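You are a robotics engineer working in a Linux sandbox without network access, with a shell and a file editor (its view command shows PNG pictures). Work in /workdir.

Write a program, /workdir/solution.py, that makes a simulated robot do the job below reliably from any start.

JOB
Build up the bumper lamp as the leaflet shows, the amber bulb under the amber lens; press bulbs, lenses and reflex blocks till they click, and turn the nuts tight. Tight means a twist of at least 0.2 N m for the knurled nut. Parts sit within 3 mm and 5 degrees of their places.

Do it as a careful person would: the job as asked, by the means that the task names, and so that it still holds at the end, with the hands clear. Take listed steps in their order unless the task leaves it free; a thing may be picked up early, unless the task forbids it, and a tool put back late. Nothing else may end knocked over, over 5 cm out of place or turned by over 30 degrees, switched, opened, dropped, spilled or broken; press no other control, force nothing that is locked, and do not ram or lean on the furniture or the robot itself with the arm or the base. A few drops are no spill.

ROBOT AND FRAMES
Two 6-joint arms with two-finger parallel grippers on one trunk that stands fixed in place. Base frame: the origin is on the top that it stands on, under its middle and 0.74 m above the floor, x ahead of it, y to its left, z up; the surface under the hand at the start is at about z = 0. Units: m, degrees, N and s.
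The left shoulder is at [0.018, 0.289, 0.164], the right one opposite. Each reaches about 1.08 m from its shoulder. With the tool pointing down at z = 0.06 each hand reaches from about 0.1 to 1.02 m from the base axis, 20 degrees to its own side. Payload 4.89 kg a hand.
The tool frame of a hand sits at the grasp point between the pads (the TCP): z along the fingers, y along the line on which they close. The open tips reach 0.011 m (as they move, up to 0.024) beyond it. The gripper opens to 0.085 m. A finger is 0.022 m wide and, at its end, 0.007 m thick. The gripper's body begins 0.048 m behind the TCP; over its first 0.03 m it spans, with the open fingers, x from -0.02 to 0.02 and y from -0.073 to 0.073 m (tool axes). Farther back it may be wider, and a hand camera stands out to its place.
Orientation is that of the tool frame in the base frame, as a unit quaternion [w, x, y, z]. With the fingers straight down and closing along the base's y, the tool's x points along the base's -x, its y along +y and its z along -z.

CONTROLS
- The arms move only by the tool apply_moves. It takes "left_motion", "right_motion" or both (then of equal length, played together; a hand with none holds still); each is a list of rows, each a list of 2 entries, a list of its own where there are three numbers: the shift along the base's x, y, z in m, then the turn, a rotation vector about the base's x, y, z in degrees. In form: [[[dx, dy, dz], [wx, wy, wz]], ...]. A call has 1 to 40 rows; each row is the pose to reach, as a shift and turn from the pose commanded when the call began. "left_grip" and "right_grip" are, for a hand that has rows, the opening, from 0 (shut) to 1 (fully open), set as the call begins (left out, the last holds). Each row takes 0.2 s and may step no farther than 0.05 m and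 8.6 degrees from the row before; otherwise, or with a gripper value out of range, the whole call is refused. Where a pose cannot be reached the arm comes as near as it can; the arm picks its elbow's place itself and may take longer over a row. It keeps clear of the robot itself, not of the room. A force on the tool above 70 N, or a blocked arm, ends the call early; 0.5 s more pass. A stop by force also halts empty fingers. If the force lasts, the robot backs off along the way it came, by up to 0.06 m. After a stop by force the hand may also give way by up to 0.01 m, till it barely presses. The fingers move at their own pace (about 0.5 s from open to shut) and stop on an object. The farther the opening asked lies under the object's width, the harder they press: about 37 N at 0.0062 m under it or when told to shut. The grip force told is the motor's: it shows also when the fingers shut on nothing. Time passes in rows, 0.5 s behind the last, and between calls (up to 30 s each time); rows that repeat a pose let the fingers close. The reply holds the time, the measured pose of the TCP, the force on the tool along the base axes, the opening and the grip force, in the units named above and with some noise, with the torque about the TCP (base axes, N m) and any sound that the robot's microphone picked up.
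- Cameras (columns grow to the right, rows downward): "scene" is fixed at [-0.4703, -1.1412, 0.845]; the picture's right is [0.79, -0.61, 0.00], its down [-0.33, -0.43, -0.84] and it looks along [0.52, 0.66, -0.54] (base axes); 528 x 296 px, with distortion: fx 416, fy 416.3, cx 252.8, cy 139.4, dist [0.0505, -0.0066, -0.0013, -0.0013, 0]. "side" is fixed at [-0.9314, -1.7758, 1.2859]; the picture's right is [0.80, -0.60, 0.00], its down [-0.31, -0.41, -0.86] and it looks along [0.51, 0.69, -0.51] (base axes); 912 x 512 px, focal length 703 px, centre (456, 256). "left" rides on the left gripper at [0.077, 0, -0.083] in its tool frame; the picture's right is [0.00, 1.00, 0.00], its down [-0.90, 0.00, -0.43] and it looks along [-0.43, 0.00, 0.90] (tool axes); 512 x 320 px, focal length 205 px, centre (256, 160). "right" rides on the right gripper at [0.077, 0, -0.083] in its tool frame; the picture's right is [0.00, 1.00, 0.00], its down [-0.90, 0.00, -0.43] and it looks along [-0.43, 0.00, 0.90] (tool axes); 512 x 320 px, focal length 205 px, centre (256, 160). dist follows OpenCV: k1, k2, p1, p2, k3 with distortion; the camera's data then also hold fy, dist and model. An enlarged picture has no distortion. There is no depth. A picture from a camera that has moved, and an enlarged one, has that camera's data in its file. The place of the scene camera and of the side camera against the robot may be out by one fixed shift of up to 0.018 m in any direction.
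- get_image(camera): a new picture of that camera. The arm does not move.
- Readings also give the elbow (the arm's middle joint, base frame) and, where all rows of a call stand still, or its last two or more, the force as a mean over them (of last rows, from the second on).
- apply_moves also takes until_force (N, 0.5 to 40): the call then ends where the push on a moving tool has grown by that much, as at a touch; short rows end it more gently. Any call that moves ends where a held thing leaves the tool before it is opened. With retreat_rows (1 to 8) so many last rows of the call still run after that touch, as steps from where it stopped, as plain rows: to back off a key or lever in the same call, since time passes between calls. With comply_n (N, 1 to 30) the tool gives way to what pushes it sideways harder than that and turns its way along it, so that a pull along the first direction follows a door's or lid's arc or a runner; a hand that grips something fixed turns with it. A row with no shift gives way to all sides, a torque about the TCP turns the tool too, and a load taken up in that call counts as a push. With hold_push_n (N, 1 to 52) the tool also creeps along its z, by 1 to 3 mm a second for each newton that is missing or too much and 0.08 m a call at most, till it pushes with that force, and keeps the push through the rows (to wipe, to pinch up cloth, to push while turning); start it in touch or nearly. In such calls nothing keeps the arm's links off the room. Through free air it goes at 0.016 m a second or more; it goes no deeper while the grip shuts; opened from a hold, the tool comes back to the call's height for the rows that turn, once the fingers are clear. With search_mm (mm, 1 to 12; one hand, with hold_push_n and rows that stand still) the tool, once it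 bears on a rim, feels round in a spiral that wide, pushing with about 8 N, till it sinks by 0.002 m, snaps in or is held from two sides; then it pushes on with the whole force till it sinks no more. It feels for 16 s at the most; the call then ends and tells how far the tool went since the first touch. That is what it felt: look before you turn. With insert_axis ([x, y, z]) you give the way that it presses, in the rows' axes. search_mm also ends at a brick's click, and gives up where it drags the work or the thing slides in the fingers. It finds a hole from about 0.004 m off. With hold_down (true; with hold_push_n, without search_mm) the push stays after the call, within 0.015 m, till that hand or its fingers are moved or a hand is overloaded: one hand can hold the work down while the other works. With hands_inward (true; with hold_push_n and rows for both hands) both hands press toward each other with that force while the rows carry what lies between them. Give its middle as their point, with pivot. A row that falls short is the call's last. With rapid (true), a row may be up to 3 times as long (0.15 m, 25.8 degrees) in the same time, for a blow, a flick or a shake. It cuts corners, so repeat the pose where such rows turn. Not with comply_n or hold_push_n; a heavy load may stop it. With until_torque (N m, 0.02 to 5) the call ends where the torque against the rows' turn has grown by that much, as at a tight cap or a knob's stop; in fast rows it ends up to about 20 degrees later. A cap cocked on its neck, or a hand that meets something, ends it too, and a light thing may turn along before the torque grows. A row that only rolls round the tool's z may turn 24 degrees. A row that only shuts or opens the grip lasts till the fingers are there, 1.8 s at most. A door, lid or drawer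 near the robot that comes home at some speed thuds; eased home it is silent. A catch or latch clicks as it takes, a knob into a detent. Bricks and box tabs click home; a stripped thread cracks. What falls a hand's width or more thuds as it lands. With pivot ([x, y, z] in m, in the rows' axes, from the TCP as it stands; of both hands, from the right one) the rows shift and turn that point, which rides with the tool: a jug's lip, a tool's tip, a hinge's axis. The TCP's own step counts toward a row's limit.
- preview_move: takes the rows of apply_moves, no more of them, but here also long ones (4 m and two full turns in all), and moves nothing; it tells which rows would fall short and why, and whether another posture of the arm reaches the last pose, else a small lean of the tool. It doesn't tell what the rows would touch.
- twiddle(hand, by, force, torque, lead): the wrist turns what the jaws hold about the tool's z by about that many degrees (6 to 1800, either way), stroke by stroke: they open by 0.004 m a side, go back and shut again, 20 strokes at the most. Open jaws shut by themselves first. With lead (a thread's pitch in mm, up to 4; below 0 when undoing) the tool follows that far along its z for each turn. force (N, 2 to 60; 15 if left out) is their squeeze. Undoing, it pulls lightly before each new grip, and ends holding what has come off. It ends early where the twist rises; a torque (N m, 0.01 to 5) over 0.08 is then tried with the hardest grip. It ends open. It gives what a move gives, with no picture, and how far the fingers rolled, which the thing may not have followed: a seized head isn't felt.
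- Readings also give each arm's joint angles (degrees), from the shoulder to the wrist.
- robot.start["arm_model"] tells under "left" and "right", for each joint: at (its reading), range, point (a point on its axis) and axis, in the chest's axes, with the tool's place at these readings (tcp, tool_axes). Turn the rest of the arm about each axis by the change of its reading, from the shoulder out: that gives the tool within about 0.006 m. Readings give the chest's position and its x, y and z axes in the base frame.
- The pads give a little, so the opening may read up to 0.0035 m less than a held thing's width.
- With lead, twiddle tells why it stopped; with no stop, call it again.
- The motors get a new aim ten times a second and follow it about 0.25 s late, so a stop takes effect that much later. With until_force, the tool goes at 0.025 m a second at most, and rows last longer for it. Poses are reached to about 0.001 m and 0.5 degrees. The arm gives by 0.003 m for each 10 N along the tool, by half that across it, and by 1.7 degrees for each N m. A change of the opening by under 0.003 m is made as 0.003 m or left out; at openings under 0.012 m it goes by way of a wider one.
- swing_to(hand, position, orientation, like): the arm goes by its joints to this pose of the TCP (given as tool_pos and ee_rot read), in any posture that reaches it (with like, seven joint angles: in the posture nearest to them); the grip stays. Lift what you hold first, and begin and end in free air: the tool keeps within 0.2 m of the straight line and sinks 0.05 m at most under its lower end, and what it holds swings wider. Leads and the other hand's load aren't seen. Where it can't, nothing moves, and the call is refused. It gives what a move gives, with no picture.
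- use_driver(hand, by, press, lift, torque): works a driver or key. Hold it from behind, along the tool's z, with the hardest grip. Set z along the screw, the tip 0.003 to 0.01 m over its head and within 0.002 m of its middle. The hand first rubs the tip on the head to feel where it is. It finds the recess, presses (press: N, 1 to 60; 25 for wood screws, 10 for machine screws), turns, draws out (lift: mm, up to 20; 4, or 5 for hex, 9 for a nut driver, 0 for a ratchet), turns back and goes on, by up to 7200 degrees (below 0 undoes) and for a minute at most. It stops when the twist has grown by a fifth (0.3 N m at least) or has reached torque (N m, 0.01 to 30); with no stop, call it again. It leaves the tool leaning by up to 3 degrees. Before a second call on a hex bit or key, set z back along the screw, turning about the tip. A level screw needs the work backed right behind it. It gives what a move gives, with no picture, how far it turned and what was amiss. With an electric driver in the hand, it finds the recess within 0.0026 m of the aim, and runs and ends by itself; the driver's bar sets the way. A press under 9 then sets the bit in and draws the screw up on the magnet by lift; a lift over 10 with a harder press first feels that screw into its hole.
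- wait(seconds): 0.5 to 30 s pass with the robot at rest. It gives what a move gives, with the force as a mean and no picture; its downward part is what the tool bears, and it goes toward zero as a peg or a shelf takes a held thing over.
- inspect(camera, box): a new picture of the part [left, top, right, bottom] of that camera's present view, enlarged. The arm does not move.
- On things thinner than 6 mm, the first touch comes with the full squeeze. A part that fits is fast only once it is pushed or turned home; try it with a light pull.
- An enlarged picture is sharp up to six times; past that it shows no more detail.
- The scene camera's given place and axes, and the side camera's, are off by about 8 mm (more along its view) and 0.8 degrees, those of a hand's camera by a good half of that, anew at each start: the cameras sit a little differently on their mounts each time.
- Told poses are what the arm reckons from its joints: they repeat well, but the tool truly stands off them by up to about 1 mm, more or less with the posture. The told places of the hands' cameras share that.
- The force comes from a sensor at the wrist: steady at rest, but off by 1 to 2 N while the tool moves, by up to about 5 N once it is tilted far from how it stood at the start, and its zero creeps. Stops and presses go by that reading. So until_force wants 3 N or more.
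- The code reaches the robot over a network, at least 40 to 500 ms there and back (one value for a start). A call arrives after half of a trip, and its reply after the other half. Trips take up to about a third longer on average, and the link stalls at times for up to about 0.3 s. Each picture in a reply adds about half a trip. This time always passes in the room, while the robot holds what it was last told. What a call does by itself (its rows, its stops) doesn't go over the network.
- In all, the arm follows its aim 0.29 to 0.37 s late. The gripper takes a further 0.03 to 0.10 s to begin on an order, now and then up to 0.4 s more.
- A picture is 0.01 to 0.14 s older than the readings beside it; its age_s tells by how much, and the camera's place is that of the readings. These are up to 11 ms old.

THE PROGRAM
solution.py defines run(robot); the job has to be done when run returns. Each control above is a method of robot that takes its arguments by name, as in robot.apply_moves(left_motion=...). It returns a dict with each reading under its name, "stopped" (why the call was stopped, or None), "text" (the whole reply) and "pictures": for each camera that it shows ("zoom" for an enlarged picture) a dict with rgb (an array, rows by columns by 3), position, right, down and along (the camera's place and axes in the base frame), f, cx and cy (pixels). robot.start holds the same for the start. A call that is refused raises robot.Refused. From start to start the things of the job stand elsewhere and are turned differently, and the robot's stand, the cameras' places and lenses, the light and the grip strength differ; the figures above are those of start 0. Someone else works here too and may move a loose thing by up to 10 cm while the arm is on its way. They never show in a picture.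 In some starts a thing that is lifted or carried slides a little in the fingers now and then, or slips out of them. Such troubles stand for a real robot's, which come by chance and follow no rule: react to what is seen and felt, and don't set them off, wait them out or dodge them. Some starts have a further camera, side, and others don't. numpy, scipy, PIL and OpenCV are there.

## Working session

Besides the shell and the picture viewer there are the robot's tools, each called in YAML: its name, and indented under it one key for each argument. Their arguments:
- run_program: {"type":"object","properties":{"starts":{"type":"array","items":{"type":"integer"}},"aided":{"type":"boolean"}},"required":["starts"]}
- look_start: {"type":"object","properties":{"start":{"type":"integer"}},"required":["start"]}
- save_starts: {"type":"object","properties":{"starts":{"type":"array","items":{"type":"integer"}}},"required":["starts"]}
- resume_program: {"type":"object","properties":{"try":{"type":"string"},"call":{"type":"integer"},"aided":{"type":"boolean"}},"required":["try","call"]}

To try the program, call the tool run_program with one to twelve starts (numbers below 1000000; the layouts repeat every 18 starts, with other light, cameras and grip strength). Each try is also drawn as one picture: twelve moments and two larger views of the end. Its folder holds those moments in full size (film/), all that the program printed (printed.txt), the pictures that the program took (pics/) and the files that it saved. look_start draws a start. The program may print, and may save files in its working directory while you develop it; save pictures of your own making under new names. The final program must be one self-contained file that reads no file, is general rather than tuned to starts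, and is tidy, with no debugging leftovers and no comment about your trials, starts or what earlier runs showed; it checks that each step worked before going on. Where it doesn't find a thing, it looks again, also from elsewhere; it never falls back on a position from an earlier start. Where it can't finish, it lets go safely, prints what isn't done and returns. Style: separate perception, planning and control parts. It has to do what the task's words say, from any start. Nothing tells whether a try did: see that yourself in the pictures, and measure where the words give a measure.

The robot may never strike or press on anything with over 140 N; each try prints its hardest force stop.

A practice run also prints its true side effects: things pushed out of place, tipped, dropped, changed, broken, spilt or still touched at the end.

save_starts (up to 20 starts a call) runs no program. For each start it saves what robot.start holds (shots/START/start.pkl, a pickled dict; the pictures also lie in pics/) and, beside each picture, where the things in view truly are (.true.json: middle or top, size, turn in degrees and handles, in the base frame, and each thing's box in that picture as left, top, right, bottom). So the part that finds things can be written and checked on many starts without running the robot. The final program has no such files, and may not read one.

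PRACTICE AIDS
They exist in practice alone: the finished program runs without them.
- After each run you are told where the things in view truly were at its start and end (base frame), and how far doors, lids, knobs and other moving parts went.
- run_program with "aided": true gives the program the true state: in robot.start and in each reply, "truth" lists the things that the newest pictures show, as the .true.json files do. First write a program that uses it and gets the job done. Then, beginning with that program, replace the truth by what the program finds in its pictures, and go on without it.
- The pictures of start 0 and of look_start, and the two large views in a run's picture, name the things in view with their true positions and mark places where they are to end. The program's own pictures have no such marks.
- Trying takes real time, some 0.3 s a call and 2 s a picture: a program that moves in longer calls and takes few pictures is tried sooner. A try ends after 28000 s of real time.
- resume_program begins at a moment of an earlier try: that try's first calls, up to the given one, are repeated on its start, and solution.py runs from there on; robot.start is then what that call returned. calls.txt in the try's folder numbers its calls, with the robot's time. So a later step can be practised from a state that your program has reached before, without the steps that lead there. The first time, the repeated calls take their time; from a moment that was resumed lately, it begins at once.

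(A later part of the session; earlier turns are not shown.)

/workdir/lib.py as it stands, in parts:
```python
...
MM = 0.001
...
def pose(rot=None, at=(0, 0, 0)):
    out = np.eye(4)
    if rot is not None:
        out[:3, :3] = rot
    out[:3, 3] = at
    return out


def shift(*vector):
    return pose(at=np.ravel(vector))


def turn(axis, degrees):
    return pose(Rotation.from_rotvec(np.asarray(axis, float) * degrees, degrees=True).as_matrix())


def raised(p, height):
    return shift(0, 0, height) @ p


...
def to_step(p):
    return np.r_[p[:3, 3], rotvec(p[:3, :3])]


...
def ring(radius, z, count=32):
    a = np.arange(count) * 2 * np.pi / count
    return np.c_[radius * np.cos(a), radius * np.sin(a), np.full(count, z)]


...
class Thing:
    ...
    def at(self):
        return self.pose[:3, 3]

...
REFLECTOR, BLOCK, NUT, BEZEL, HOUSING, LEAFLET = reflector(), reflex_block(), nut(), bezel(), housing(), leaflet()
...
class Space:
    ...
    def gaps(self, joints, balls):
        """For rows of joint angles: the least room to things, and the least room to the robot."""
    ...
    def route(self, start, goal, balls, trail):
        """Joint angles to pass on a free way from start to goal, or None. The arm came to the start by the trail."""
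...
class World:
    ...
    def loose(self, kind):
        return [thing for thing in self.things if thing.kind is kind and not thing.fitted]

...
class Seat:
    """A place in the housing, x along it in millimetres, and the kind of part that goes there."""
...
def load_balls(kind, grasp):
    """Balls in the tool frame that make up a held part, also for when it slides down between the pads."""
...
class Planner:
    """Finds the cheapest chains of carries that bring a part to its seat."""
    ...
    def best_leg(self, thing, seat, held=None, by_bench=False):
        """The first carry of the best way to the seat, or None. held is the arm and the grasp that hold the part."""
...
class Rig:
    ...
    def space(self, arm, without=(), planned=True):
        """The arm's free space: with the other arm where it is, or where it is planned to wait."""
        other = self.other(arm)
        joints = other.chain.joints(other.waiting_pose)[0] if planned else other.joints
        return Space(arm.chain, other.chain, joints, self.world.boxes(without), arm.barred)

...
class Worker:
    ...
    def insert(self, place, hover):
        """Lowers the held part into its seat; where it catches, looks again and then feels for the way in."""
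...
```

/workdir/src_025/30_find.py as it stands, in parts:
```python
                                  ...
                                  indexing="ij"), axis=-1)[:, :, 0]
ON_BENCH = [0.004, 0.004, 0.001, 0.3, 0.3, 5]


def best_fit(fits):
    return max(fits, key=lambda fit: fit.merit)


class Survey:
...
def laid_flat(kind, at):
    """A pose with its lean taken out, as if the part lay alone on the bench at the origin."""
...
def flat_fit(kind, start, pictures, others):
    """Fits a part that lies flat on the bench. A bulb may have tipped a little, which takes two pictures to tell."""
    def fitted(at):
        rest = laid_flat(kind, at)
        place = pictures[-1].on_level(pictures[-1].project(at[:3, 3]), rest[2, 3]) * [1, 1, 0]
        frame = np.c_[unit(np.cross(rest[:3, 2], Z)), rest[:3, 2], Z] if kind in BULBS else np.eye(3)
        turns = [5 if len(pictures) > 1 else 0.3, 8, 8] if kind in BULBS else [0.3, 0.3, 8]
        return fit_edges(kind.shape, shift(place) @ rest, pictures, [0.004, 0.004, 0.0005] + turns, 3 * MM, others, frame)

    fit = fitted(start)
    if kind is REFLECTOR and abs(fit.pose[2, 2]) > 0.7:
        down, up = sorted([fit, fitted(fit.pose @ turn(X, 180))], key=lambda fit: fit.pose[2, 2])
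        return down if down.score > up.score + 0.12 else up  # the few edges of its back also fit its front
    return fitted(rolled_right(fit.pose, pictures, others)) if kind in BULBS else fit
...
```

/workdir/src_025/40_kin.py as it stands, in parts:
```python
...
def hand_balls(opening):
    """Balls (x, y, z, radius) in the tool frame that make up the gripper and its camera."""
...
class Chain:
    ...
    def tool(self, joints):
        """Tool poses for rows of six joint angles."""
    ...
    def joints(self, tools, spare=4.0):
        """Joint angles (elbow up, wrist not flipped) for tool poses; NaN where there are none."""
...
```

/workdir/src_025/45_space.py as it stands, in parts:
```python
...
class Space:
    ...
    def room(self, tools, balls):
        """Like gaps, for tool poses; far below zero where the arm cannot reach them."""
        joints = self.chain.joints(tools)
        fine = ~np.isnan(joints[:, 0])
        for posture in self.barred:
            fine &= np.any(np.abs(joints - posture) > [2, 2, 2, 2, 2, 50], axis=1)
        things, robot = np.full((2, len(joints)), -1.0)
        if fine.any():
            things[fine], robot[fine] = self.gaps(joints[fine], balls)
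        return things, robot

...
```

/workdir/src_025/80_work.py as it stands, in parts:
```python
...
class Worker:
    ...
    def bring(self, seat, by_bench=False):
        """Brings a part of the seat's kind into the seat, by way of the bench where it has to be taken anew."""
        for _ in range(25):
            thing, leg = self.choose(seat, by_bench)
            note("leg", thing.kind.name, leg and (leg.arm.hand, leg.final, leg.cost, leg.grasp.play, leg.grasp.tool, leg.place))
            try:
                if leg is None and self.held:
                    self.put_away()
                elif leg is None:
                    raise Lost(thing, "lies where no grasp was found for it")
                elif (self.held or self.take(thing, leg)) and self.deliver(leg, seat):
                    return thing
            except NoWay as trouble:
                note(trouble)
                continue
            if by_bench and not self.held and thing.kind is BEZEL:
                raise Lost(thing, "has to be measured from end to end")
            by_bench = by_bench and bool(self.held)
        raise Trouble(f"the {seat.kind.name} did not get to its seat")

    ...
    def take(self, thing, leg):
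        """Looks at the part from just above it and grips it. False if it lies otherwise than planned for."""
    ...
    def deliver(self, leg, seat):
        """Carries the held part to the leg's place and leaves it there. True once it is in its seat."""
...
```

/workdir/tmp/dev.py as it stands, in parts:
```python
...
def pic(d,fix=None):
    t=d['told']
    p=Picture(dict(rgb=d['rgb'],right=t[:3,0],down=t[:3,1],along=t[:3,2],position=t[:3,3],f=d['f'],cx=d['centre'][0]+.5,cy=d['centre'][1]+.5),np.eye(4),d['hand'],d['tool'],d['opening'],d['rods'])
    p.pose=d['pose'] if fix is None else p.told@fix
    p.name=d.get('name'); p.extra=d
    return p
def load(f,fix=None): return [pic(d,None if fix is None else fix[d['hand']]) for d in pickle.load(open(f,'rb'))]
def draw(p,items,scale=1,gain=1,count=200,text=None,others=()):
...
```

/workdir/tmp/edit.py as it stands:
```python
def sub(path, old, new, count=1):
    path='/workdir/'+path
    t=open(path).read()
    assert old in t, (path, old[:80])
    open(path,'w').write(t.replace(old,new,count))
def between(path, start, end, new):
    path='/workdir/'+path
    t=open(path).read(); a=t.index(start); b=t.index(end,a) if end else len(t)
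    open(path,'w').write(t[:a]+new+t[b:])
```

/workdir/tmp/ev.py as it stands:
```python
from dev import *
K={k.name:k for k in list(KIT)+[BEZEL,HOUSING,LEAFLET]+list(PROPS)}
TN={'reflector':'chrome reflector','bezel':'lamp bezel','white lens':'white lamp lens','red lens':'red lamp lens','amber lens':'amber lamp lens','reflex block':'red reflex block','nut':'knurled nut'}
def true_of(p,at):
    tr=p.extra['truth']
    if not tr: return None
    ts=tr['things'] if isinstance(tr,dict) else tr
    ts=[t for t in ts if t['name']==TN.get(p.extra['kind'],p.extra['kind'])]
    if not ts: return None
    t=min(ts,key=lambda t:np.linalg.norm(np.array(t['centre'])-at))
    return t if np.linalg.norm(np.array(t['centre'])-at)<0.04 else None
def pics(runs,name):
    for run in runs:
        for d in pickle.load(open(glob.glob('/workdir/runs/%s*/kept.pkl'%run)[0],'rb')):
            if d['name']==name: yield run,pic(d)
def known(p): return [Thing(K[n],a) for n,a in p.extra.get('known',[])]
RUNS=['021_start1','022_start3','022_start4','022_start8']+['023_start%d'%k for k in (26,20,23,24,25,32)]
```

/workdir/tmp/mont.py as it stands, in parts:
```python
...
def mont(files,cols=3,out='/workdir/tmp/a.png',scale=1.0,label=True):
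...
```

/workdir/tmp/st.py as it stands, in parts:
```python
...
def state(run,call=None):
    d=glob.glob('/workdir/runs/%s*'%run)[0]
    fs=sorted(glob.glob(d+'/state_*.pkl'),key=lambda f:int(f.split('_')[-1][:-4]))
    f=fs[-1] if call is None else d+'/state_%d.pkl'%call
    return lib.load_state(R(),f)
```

```bash
cd /workdir && python3 - <<'E'
import sys; sys.path.insert(0,'tmp')
from edit import *
sub('src/30_find.py','''    def fitted(at):
        rest = laid_flat(kind, at)
''','''    def fitted(at, reach=3 * MM):
        rest = laid_flat(kind, at)
''')
sub('src/30_find.py','''[0.004, 0.004, 0.0005] + turns, 3 * MM, others, frame)

    fit = fitted(start)
    if kind is REFLECTOR and abs(fit.pose[2, 2]) > 0.7:
        down, up = sorted([fit, fitted(fit.pose @ turn(X, 180))], key=lambda fit: fit.pose[2, 2])
''','''[0.004, 0.004, 0.0005] + turns, reach, others, frame)

    fit = fitted(start)
    if kind is REFLECTOR and abs(fit.pose[2, 2]) > 0.7:
        down, up = sorted([fit, fitted(fit.pose @ turn(X, 180))], key=lambda fit: fit.pose[2, 2])
        up = best_fit([up] + [fitted(up.pose @ shift(step), 0.8 * MM) for step in ring(RIM_WIDTH, 0, 4)])
''')
sub('src/30_find.py','''ON_BENCH = [0.004, 0.004, 0.001, 0.3, 0.3, 5]
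''','''ON_BENCH = [0.004, 0.004, 0.001, 0.3, 0.3, 5]
RIM_WIDTH = 0.0014  # a fit may take one edge of a reflector's rim for the other
''')
E
awk '/^#14[0-6] /{p=1} /^#147 /{p=0} p' runs/025_start29/replies.txt | cut -c1-700;  awk '/^#16[3-7] /{p=1} /^#168 /{p=0} p' runs/025_start29/replies.txt | cut -c1-500; cat tmp/st.py; ls runs/025_start29/*.pkl
```

```text
#140 apply_moves {'left_motion': 1}
   time_s: 341.4 | left_tool_pos: [0.4356, 0.267, 0.0627] | left_ee_rot: [0.171, 0.816, -0.463, 0.299] | left_force: [-0.7, 0.1, 1.0] | left_ft_torque: [0.02, -0.01, 0.01] | left_opening: 0.0324 | left_finger_force: 0.0 | left_joint angles: [-23.4, -0.9, 0.0, 154.9, 160.1, 50.1, 99.6] | left_elbow: [0.057, 0.411, 0.5888] | right_tool_pos: [-0.2314, -0.743, 0.2859] | right_ee_rot: [-0.001, 0.965, 0.262, 0.001] | right_force: [-0.1, -0.5, 0.1] | right_ft_torque: [0.09, -0.04, 0.0] | right_opening: 0.0428 | right_finger_force: 0.0 | right_joint angles: [-150.0, -9.9, 0.0, 107.9, 97.7, 90.1, -0.3] | right_elbow: [0.1271, -0.389, 0.5831] | left joints allow a turn about the tool's z of: [270.0, -
#141 apply_moves {'left_motion': 8, 'until_force': 6}
   time_s: 343.9 | left_tool_pos: [0.4369, 0.2669, 0.0268] | left_ee_rot: [0.171, 0.815, -0.468, 0.294] | left_force: [-1.2, 0.1, 0.6] | left_ft_torque: [-0.02, -0.08, 0.05] | left_opening: 0.0324 | left_finger_force: 0.0 | left_joint angles: [-22.9, 9.9, 0.0, 155.9, 171.6, 50.6, 99.5] | left_elbow: [0.1299, 0.4422, 0.583] | right_tool_pos: [-0.2315, -0.7429, 0.2859] | right_ee_rot: [-0.001, 0.965, 0.261, 0.001] | right_force: [0.0, -0.7, 0.5] | right_ft_torque: [0.11, -0.03, -0.01] | right_opening: 0.0428 | right_finger_force: 0.1 | right_joint angles: [-150.0, -9.9, 0.0, 107.9, 97.8, 90.1, -0.3] | right_elbow: [0.1271, -0.389, 0.5831] |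 left joints allow a turn about the tool's z of: [270.
#142 apply_moves {'left_motion': 1, 'left_grip': 0.15882352941176472}
   time_s: 345.1 | left_tool_pos: [0.4369, 0.2668, 0.0271] | left_ee_rot: [0.171, 0.815, -0.468, 0.294] | left_force: [-1.3, 0.4, 0.5] | left_mean force: [-1.22, 0.15, 0.72] | left_ft_torque: [-0.08, -0.11, 0.05] | left_opening: 0.0191 | left_finger_force: 31.3 | left_joint angles: [-22.9, 9.8, 0.0, 155.9, 171.5, 50.6, 99.5] | left_elbow: [0.1289, 0.4421, 0.583] | right_tool_pos: [-0.2315, -0.7429, 0.2859] | right_ee_rot: [-0.001, 0.965, 0.261, 0.001] | right_force: [-0.3, -0.8, 0.2] | right_mean force: [-0.04, -0.53, 0.4] | right_ft_torque: [0.13, -0.08, -0.01] | right_opening: 0.0428 | right_finger_force: 0.1 | right_joint angles: [-150.0, -9.9, 0.0, 107.9, 97.8, 90.1, -0.3] | right_elbow:
#143 apply_moves {'left_motion': 2}
   time_s: 346.4 | left_tool_pos: [0.4371, 0.2669, 0.0773] | left_ee_rot: [0.171, 0.816, -0.468, 0.294] | left_force: [-1.0, 0.4, 0.0] | left_ft_torque: [-0.09, -0.07, -0.01] | left_opening: 0.0191 | left_finger_force: 30.6 | left_joint angles: [-22.8, -4.8, 0.0, 153.3, 154.4, 50.6, 99.6] | left_elbow: [0.03, 0.4001, 0.588] | right_tool_pos: [-0.2314, -0.743, 0.286] | right_ee_rot: [-0.001, 0.965, 0.261, 0.001] | right_force: [0.0, -0.4, 0.3] | right_ft_torque: [0.06, -0.03, 0.01] | right_opening: 0.0428 | right_finger_force: 0.2 | right_joint angles: [-150.0, -10.0, 0.0, 107.9, 97.8, 90.1, -0.3] | right_elbow: [0.1271, -0.389, 0.5831] | left joints allow a turn about the tool's z of: [270.0
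#144 apply_moves {'left_motion': 4, 'until_force': 4}
   time_s: 349.9 | left_tool_pos: [0.4372, 0.2668, 0.0668] | left_ee_rot: [0.171, 0.815, -0.468, 0.294] | left_force: [-0.8, 0.1, 0.6] | left_ft_torque: [-0.03, -0.03, 0.01] | left_opening: 0.0191 | left_finger_force: 30.6 | left_joint angles: [-22.9, -2.0, 0.0, 153.9, 157.8, 50.6, 99.5] | left_elbow: [0.049, 0.408, 0.5891] | right_tool_pos: [-0.2315, -0.7429, 0.2859] | right_ee_rot: [-0.001, 0.965, 0.261, 0.001] | right_force: [-0.1, -0.5, 0.2] | right_ft_torque: [0.09, -0.03, -0.01] | right_opening: 0.0428 | right_finger_force: 0.0 | right_joint angles: [-150.0, -9.9, 0.0, 107.9, 97.8, 90.1, -0.3] | right_elbow: [0.1271, -0.389, 0.5831] | left joints allow a turn about the tool's z of: [27
#145 apply_moves {'left_motion': 1, 'left_grip': 0.3764705882352941}
   time_s: 351.2 | left_tool_pos: [0.4372, 0.2668, 0.0668] | left_ee_rot: [0.171, 0.815, -0.468, 0.294] | left_force: [-0.8, 0.2, 0.8] | left_mean force: [-0.79, 0.29, 0.79] | left_ft_torque: [-0.03, -0.03, 0.01] | left_opening: 0.0324 | left_finger_force: 0.0 | left_joint angles: [-22.9, -2.0, 0.0, 153.9, 157.8, 50.6, 99.5] | left_elbow: [0.049, 0.408, 0.5891] | right_tool_pos: [-0.2314, -0.7429, 0.2859] | right_ee_rot: [-0.001, 0.965, 0.261, 0.001] | right_force: [0.0, -0.3, 0.4] | right_mean force: [-0.04, -0.52, 0.36] | right_ft_torque: [0.05, -0.03, 0.01] | right_opening: 0.0428 | right_finger_force: 0.1 | right_joint angles: [-150.0, -9.9, 0.0, 107.9, 97.8, 90.1, -0.3] | right_elbow: [
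#146 apply_moves {'left_motion': 2}
   time_s: 352.4 | left_tool_pos: [0.4369, 0.2669, 0.1166] | left_ee_rot: [0.171, 0.816, -0.467, 0.294] | left_force: [-0.6, -0.1, 0.4] | left_ft_torque: [-0.02, -0.03, -0.01] | left_opening: 0.0324 | left_finger_force: 0.1 | left_joint angles: [-22.8, -13.7, 0.0, 150.2, 142.4, 50.6, 99.6] | left_elbow: [-0.0302, 0.375, 0.5771] | right_tool_pos: [-0.2314, -0.7429, 0.2859] | right_ee_rot: [-0.001, 0.965, 0.261, 0.001] | right_force: [0.0, -0.2, 0.6] | right_ft_torque: [0.04, -0.03, 0.0] | right_opening: 0.0428 | right_finger_force: 0.1 | right_joint angles: [-150.0, -10.0, 0.0, 107.9, 97.8, 90.1, -0.3] | right_elbow: [0.1271, -0.389, 0.5831] | left joints allow a turn about the tool's z of: [
#163 apply_moves {'right_motion': 1, 'right_grip': 0.15882352941176472}
   time_s: 398.3 | left_tool_pos: [-0.232, 0.7432, 0.2864] | left_ee_rot: [0.0, 0.966, -0.259, 0.0] | left_force: [0.9, -0.2, -0.3] | left_mean force: [0.87, -0.19, -0.31] | left_ft_torque: [0.03, 0.13, -0.02] | left_opening: 0.0324 | left_finger_force: 0.0 | left_joint angles: [-150.0, -10.0, 0.0, 107.9, 97.9, 90.0, -0.1] | left_elbow: [0.1271, 0.389, 0.5831] | right_tool_pos: [0.4483, 0.2705, 0.0252] | right_ee_rot: [0.093, 0.883, -0.199, 0.416] | right_force: [0.7, -2.9, -0.4] | right_mean fo
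#164 apply_moves {'right_motion': 2}
   time_s: 399.5 | left_tool_pos: [-0.232, 0.7432, 0.2864] | left_ee_rot: [0.0, 0.966, -0.259, 0.0] | left_force: [0.7, -0.3, -0.3] | left_ft_torque: [0.05, 0.09, -0.01] | left_opening: 0.0324 | left_finger_force: 0.1 | left_joint angles: [-150.0, -10.0, 0.0, 107.9, 97.9, 90.0, -0.1] | left_elbow: [0.1271, 0.389, 0.5831] | right_tool_pos: [0.4485, 0.2703, 0.0754] | right_ee_rot: [0.092, 0.883, -0.199, 0.415] | right_force: [1.3, -2.6, -1.6] | right_ft_torque: [0.2, -0.05, 0.15] | right_opening: 
#165 apply_moves {'right_motion': 4, 'until_force': 4}
   time_s: 401.2 | left_tool_pos: [-0.232, 0.7432, 0.2864] | left_ee_rot: [0.0, 0.966, -0.259, 0.0] | left_force: [0.9, -0.2, -0.3] | left_ft_torque: [0.04, 0.12, -0.02] | left_opening: 0.0324 | left_finger_force: 0.1 | left_joint angles: [-150.0, -10.0, 0.0, 107.9, 97.9, 90.0, -0.1] | left_elbow: [0.1271, 0.389, 0.5831] | right_tool_pos: [0.4482, 0.2708, 0.0655] | right_ee_rot: [0.092, 0.883, -0.199, 0.416] | right_force: [1.1, -2.2, -0.6] | right_ft_torque: [0.2, 0.05, 0.15] | right_opening: 0
#166 apply_moves {'right_motion': 1, 'right_grip': 0.3764705882352941}
   time_s: 402.5 | left_tool_pos: [-0.232, 0.7432, 0.2864] | left_ee_rot: [0.0, 0.966, -0.259, 0.0] | left_force: [0.7, -0.2, -0.3] | left_mean force: [0.88, -0.2, -0.29] | left_ft_torque: [0.03, 0.09, -0.02] | left_opening: 0.0324 | left_finger_force: 0.1 | left_joint angles: [-150.0, -10.0, 0.0, 107.9, 97.9, 90.0, -0.1] | left_elbow: [0.1271, 0.389, 0.5831] | right_tool_pos: [0.4482, 0.2708, 0.0654] | right_ee_rot: [0.092, 0.883, -0.198, 0.415] | right_force: [1.5, -2.4, -0.9] | right_mean for
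#167 apply_moves {'right_motion': 2}
   time_s: 403.8 | left_tool_pos: [-0.232, 0.7432, 0.2864] | left_ee_rot: [0.0, 0.966, -0.259, 0.0] | left_force: [0.9, -0.1, -0.4] | left_ft_torque: [0.02, 0.12, -0.01] | left_opening: 0.0324 | left_finger_force: 0.1 | left_joint angles: [-150.0, -10.0, 0.0, 107.9, 97.9, 90.0, -0.1] | left_elbow: [0.1271, 0.389, 0.5831] | right_tool_pos: [0.4485, 0.2705, 0.1154] | right_ee_rot: [0.092, 0.883, -0.198, 0.415] | right_force: [1.1, -2.8, -1.0] | right_ft_torque: [0.27, -0.02, 0.19] | right_opening:
from dev import *
import os
os.chdir('/workdir/tmp')
src=open('/workdir/exp/common.py').read()
exec(src,lib.__dict__)
from lib import *
class R:
    Refused=Exception
    start={}
def state(run,call=None):
    d=glob.glob('/workdir/runs/%s*'%run)[0]
    fs=sorted(glob.glob(d+'/state_*.pkl'),key=lambda f:int(f.split('_')[-1][:-4]))
    f=fs[-1] if call is None else d+'/state_%d.pkl'%call
    return lib.load_state(R(),f)
runs/025_start29/kept.pkl
runs/025_start29/state_110.pkl
runs/025_start29/state_133.pkl
runs/025_start29/state_81.pkl
runs/025_start29/state_95.pkl
```

```bash
cd /workdir && sed -n 1,200p src/40_kin.py | sed -n 1,130p; python3 build.py lib; cd tmp; cat > t26.py <<'E'
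from st import *
rig=state('025_start29',133)
w=rig.world
for t in w.things: print(t.kind.name,to_step(t.pose)*U)
pl=Planner(rig); seat=Seat(CLEAR_BULB,-64)
thing=min(w.loose(CLEAR_BULB),key=lambda t:abs(t.at[0]-.447))
leg=pl.best_leg(thing,seat); print(leg.arm.hand,leg.cost,to_step(leg.grasp.tool)*U)
arm=rig.arms[0]
q=np.array([-22.8,-4.8,153.3,154.4,50.6,99.6])
above=raised(leg.place@leg.grasp.tool,0.04)
goal=arm.chain.joints(above)[0]; print(goal)
sp=rig.space(arm,[thing])
balls=np.r_[hand_balls(0.019),load_balls(thing.kind,leg.grasp)]
print(sp.gaps([q,goal],balls))
print(np.array(sp.gaps(np.linspace(q,goal,15),balls))*1e3)
for up in (0.04,.09,.16): 
    j=arm.chain.joints(raised(arm.chain.tool(q)[0],up))[0]; print(j,np.array(sp.gaps(np.linspace(q,j,6),balls))*1e3)
t0=time.time(); print(sp.route(q,goal,balls,[]),time.time()-t0)
E
python3 t26.py
```

```text
# ======================================================================================
# Planning: the arms and what is in their way
# ======================================================================================

FULL_OPENING = 0.085
PAD_HALF_WIDTH = 0.011
PAD_LENGTH = 0.0375


def fingertip(opening):
    """How far the fingertips stand beyond the TCP; the fingers swing on links as they close."""
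    return np.sqrt(0.0575 ** 2 - (opening / 2 - 0.0055) ** 2) - 0.033


def hand_balls(opening):
    """Balls (x, y, z, radius) in the tool frame that make up the gripper and its camera."""
    tip, half = fingertip(opening), opening / 2
    balls = []
    for side in (-1, 1):
        for x, back in itertools.product((-0.0075, 0, 0.0075), np.linspace(0.0035, 0.036, 6)):
            balls.append([x, side * (half + 0.0037), tip - back, 0.0037])
        knuckle = np.array([half + 0.008, tip - 0.044])
        corner = np.array([half + 0.026, tip - 0.050])
        driver = np.array([0.063, -0.068 - 0.24 * opening])
        for a, b, x in ((knuckle, np.array([0.013, -0.077]), 0.012), (corner, driver, 0.007)):
            for t, s in itertools.product(np.linspace(0, 1, 4), (-1, 1)):
                y, z = a + t * (b - a)
                balls.append([s * x, side * y, z, 0.0085])
    balls += [[0, y, z, 0.021] for y in (-0.02, 0, 0.02) for z in (-0.069, -0.09)]
    balls += [[0, 0, z, 0.04] for z in (-0.12, -0.145)]
    balls += [[0.084, 0, -0.1, 0.021], [0.06, 0, -0.113, 0.012]]
    balls += [[-0.044, y, z, 0.017] for y in (-0.008, 0.008) for z in (-0.096, -0.112)]
    return np.array(balls)


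class Chain:
    """Kinematics of one arm. The right arm is the mirror image of the left one."""

    SHOULDER_SIDE, ELBOW_SIDE, WRIST_SIDE = 0.138, 0.007, 0.134
    UPPER, FORE, WRIST, TOOL = 0.425, 0.392, 0.1, 0.242

    def __init__(self, model, chest):
        self.base = np.add(model["point"][0], chest)
        self.mirror = np.array([1.0, np.sign(self.base[1]), 1.0])
        self.low, self.high = np.delete(np.array(model["range"]), 2, axis=0).T

    def _frames(self, joints):
        q = np.radians(np.atleast_2d(joints)).T[:, :, None]
        ahead = np.cos(q[0]) * X - np.sin(q[0]) * Y
        side = np.sin(q[0]) * X + np.cos(q[0]) * Y
        elbow = self.UPPER * (ahead * np.sin(q[1]) + Z * np.cos(q[1]))
        wrist = elbow + self.FORE * (ahead * np.sin(q[1] + q[2]) + Z * np.cos(q[1] + q[2]))
        pitch = q[1] + q[2] - q[3]
        link = ahead * np.cos(pitch) - Z * np.sin(pitch)
        z = -(Z * np.cos(pitch) + ahead * np.sin(pitch)) * np.sin(q[4]) - side * np.cos(q[4])
        x = -link * np.cos(q[5]) + np.cross(z, link) * np.sin(q[5])
        centre = wrist - self.WRIST_SIDE * side + self.WRIST * link
        return side, elbow, wrist, link, centre, x, z

    def tool(self, joints):
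        """Tool poses for rows of six joint angles."""
        *_, centre, x, z = self._frames(joints)
        out = np.tile(np.eye(4), (len(x), 1, 1))
        out[:, :3, 0], out[:, :3, 2] = x * self.mirror, z * self.mirror
        out[:, :3, 1] = np.cross(out[:, :3, 2], out[:, :3, 0])
        out[:, :3, 3] = (centre + self.TOOL * z) * self.mirror + self.base
        return out

    def joints(self, tools, spare=4.0):
        """Joint angles (elbow up, wrist not flipped) for tool poses; NaN where there are none."""
        tools = np.reshape(tools, (-1, 4, 4))
        x, z = tools[:, :3, 0] * self.mirror, tools[:, :3, 2] * self.mirror
        centre = (tools[:, :3, 3] - self.base) * self.mirror - self.TOOL * z

        def dot(a, b):
            return np.sum(a * b, axis=1)

        with np.errstate(invalid="ignore"):
            out = np.sqrt(centre[:, 0] ** 2 + centre[:, 1] ** 2 - self.WRIST_SIDE ** 2)
            q1 = -np.arctan2(centre[:, 1], centre[:, 0]) - np.arctan2(self.WRIST_SIDE, out)
            ahead = np.cos(q1)[:, None] * X - np.sin(q1)[:, None] * Y
            side = np.sin(q1)[:, None] * X + np.cos(q1)[:, None] * Y
            q5 = np.arccos(-dot(z, side))
            pitch = np.arctan2(-dot(z, ahead), -z[:, 2])
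            link = ahead * np.cos(pitch)[:, None] - Z * np.sin(pitch)[:, None]
            q6 = np.arctan2(dot(x, np.cross(z, link)), -dot(x, link))
            u, v = out - self.WRIST * np.cos(pitch), centre[:, 2] + self.WRIST * np.sin(pitch)
            q3 = np.arccos((u * u + v * v - self.UPPER ** 2 - self.FORE ** 2) / (2 * self.UPPER * self.FORE))
            q2 = np.arctan2(u, v) - np.arctan2(self.FORE * np.sin(q3), self.UPPER + self.FORE * np.cos(q3))
            q = np.degrees(np.c_[q1, q2, q3, q2 + q3 - pitch, q5, q6])
            fine = np.all((q > self.low + spare) & (q < self.high - spare), axis=1)
            fine &= (q[:, 2] > 18) & (q[:, 4] > 20) & (q[:, 4] < 160) & (out > 0.05)
        q[~fine] = np.nan
        return q

    def rods(self, joints):
        """The arm's links as rods with round ends: (starts, ends, radii), from the foot out."""
        side, elbow, wrist, link, centre, _, z = self._frames(joints)
        hub, bend = np.zeros_like(side), wrist - self.WRIST_SIDE * side
        rods = [(hub - 0.15 * Z, hub - 0.14 * Z, 0.078),
                (hub - 0.12 * Z, hub + 0.025 * Z, 0.064),
                (hub, hub - 0.16 * side, 0.064),
                (hub - self.SHOULDER_SIDE * side, elbow - self.SHOULDER_SIDE * side, 0.056),
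                (elbow - 0.02 * side, elbow - 0.16 * side, 0.062),
                (elbow - self.ELBOW_SIDE * side, wrist - self.ELBOW_SIDE * side, 0.044),
                (wrist + 0.015 * side, bend, 0.044),
                (bend - 0.02 * link, centre, 0.044),
                (centre - 0.02 * z, centre + 0.08 * z, 0.044)]
        starts, ends, radii = zip(*rods)
        return (np.stack(starts, 1) * self.mirror + self.base,
                np.stack(ends, 1) * self.mirror + self.base, np.array(radii))


def rod_distance(points, starts, ends, radii):
    """Distances (..., point, rod) from points (..., point, 3) to rods (..., rod, 3)."""
    along = (ends - starts)[..., None, :, :]
    offset = points[..., :, None, :] - starts[..., None, :, :]
    t = np.clip(np.sum(offset * along, -1) / np.sum(along * along, -1), 0, 1)
    return np.linalg.norm(offset - t[..., None] * along, axis=-1) - radii


def box_distance(points, box):
    """Signed distances from points to a box given as (pose, half sizes)."""
    beyond = np.abs((points - box[0][:3, 3]) @ box[0][:3, :3]) - box[1]
    return np.linalg.norm(np.maximum(beyond, 0), axis=-1) + np.minimum(beyond.max(axis=-1), 0)
housing [ 200.63 -100.22   -0.27    0.11    0.02   89.91]
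leaflet [ 542.33 -141.18   -1.07    0.22   -0.22  -95.98]
bezel [ 336.33 -112.61   17.14    1.08    0.96   91.55]
parts box [ 596.39 -621.07   -0.15    0.05   -0.02   93.93]
bulb stand [265.22 219.87   0.16  -0.04   0.03  89.96]
bezel rest [ 336.47 -112.49   -0.39    0.06   -0.06   91.5 ]
red lens [ 342.64 -436.74   21.79   79.01   51.65   51.42]
reflex block [ 228.78 -445.91   12.85    0.07    0.11   95.25]
nut [ 432.53 -429.07    7.51   -0.03    0.      1.69]
amber lens [ 105.28 -544.67   21.32   89.64   12.71   12.57]
nut [  74.88 -607.57    7.45    0.03   -0.02   -1.73]
white lens [ 334.18 -611.63   21.92   89.99   -1.93   -2.04]
reflex block [  61.73 -234.95   13.     -0.06   -0.01  135.45]
reflector [ 200.59 -164.25   33.97   -0.02    0.11  -90.09]
reflector [200.78 -36.25  34.09   0.11   0.02  89.91]
amber bulb [120.04 180.73  10.08 -30.53 -88.83 -50.  ]
reflector [ 200.68 -100.25   34.03    0.11    0.02   89.91]
clear bulb [406.28 341.1   10.14  35.75 -82.97  14.  ]
clear bulb [447.   249.67  10.12 -35.49 -88.61 -58.32]
left 4.170836438839716 [ 16.84   4.77  21.21 155.87  21.63 -72.68]
[ 57.91  22.73 135.52 206.99  77.51 -10.67]
(array([0.04, 0.02]), array([0.03, 0.05]))
[[ 39.19  37.8   36.89  36.54  36.79  37.68  39.12  34.27  23.48  20.1   27.97  24.4   41.06  23.72  17.24]
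 [ 30.19  38.01  45.9   53.85  61.85  69.88  77.95  86.05  94.16 101.68  99.85  97.99  84.71  64.83  45.94]]
[-22.8  -13.83 150.13 142.2   50.6   99.6 ] [[39.19 46.88 54.74 62.76 70.91 79.19]
 [30.19 34.05 37.91 41.77 45.63 49.48]]
[-22.8  -21.89 145.17 129.18  50.6   99.6 ] [[39.19 55.62 73.   88.1  88.1  88.1 ]
 [30.19 40.07 49.87 59.58 69.2  78.71]]
[-22.8  -28.45 136.95 114.4   50.6   99.6 ] [[ 39.19  66.57  88.1   88.1   88.1   88.1 ]
 [ 30.19  49.9   69.12  87.77 105.8  100.73]]
[array([-22.8,  -4.8, 153.3, 154.4,  50.6,  99.6]), array([ 57.91,  22.73, 135.52, 206.99,  77.51, -10.67])] 0.06894063949584961
```

```bash
cd /workdir && python3 - <<'E'
import sys; sys.path.insert(0,'tmp')
from edit import *
sub('src/45_space.py','''            fine &= np.any(np.abs(joints - posture) > [2, 2, 2, 2, 2, 50], axis=1)
''','''            fine &= ~np.all(np.abs(joints - posture) < [2, 2, 2, 2, 2, 50], axis=1)
''')
sub('src/80_work.py','''                elif (self.held or self.take(thing, leg)) and self.deliver(leg, seat):
                    return thing
''','''                elif not self.held:
                    self.take(thing, leg)
                elif self.deliver(leg, seat):
                    return thing
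''')
E
sed -n 1,52p runs/025_start49/log.txt | grep -v -E " spot | down False| shut " | cut -c1-200; cd tmp; cat > t27.py <<'E'
from ev import *
ims=[]
for d in pickle.load(open('/workdir/runs/025_start49/kept.pkl','rb')):
    if d['call'] in (122,127): ims.append(draw(pic(d),[],text=str(d['call']),scale=1.3))
ims+=[cv2.imread(f) for f in sorted(glob.glob('/workdir/runs/025_start49/pics/*left.png'))[:4]]
mont(ims,3)
E
python3 t27.py
```

```text
  61 #37 calibration right [-2.7 -0.9 -2.0 -0.3 0.1 -0.2] [249.7 -100.4 -0.4 0.1 0.2 89.9] 6
  61 #37 (white red amber)
  84 #52 calibration left [0.5 0.3 5.2 -0.2 -0.5 -0.3] [249.0 -99.7 -0.9 0.3 0.3 89.9] 6
  84 #52 (white red amber)
  95 #52 leaflet (0.91 [588.0 -72.1 1.9 -0.3 -0.4 -89.3])
  99 #52 bezel (0.92 [393.6 -44.7 12.1 6.2 8.5 93.7])
 101 #52 parts box (0.55 [645.9 -621.4 -0.5 0.1 -0.1 94.3])
 105 #52 bulb stand (0.61 [315.1 219.7 -0.3 -0.0 0.0 90.0])
 107 #52 bezel rest (0.74 [370.4 -101.0 -1.0 0.0 -0.0 90.0])
 115 #55 ADD reflector [126.6 -49.0 10.4 0.0 -0.1 8.0] [0.0009665 5.826e-05 1] (chrome reflector [-1.429 0.02336 0.3893] 8 0)
 117 #56 ADD reflex block [91.9 -132.0 13.0 -0.2 0.1 128.6] [-0.002593 0.0004669 1] (red reflex block [-1.086 0.03035 -0.0336] -51 0)
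 124 #58 ADD amber lens [349.8 -485.2 21.5 66.1 73.9 74.0] [0.0001231 1 0.001343] (amber lamp lens [-2.245 0.7591 -0.5141] 96 90)
 126 #59 ADD red lens [208.8 -502.7 21.6 39.1 103.2 103.2] [0.00166 1 -0.0002943] (red lamp lens [-1.227 1.3 -0.415] -41 90)
 129 #61 ADD reflex block [339.4 -269.6 12.8 -0.1 0.0 64.7] [-0.0008835 -0.001185 1] (red reflex block [-0.575 0.3973 -0.1518] -115 0)
 136 #62 ADD white lens [281.2 -359.8 21.8 47.5 95.5 95.7] [0.0004524 1 0.001122] (white lamp lens [-1.804 0.2142 -0.2014] 127 90)
 219 #68 fallen None
 238 #70 ADD reflector [115.2 301.0 10.1 0.1 0.0 79.2] [0.001155 0.001654 1] (chrome reflector [-0.7608 1.028 0.1482] 79 0)
 245 #72 ADD amber bulb [379.6 378.3 10.1 72.5 -61.7 56.9] [0.9748 0.2232 0.000599] (amber bulb [-0.3745 0.2917 0.05022] -4 90)
 300 #77 fallen (reflector 0.4911 1 [403.1 259.4 10.2 -0.1 -0.1 6.9])
 321 #81 ADD nut [462.6 -516.5 7.6 0.0 0.0 0.8] [-0.0001891 5.815e-06 1] (knurled nut [0.5728 -0.4858 -0.4493] -26 0)
 328 #85 ADD nut [329.9 -636.8 7.5 -0.0 0.0 1.0] [-0.0001482 -4.989e-05 1] (knurled nut [-0.1419 -0.8267 -0.4618] 50 0)
 338 #88 ADD clear bulb [163.0 181.3 10.0 78.7 70.4 -93.1] [-0.9724 -0.2335 0.0007937] (clear bulb [-1.044 0.2702 -0.03312] -20 90)
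 343 #89 ADD clear bulb [116.6 29.9 10.1 96.0 57.7 -106.8] [-0.9742 -0.2259 0.001886] (clear bulb [-1.412 0.9403 0.06995] -41 90)
 351 #93 STATE None
 351 #93 ===== reflector -64
 351 #93 leg reflector (right True 4.291 0.006 [0.0 0.0 21.7 180.0 0.0 0.0] [249.1 -163.7 33.4 0.3 0.3 89.9])
 356 #95 no free way for the right arm
 356 #95 leg reflector (right True 4.294 0.006 [0.0 0.0 21.7 0.0 180.0 0.0] [249.1 -163.7 33.4 -0.3 0.3 -90.1])
 361 #98 refit reflector 0.8279 1 [0.8 -0.8 0.0 0.0 -0.1 -0.0]
```

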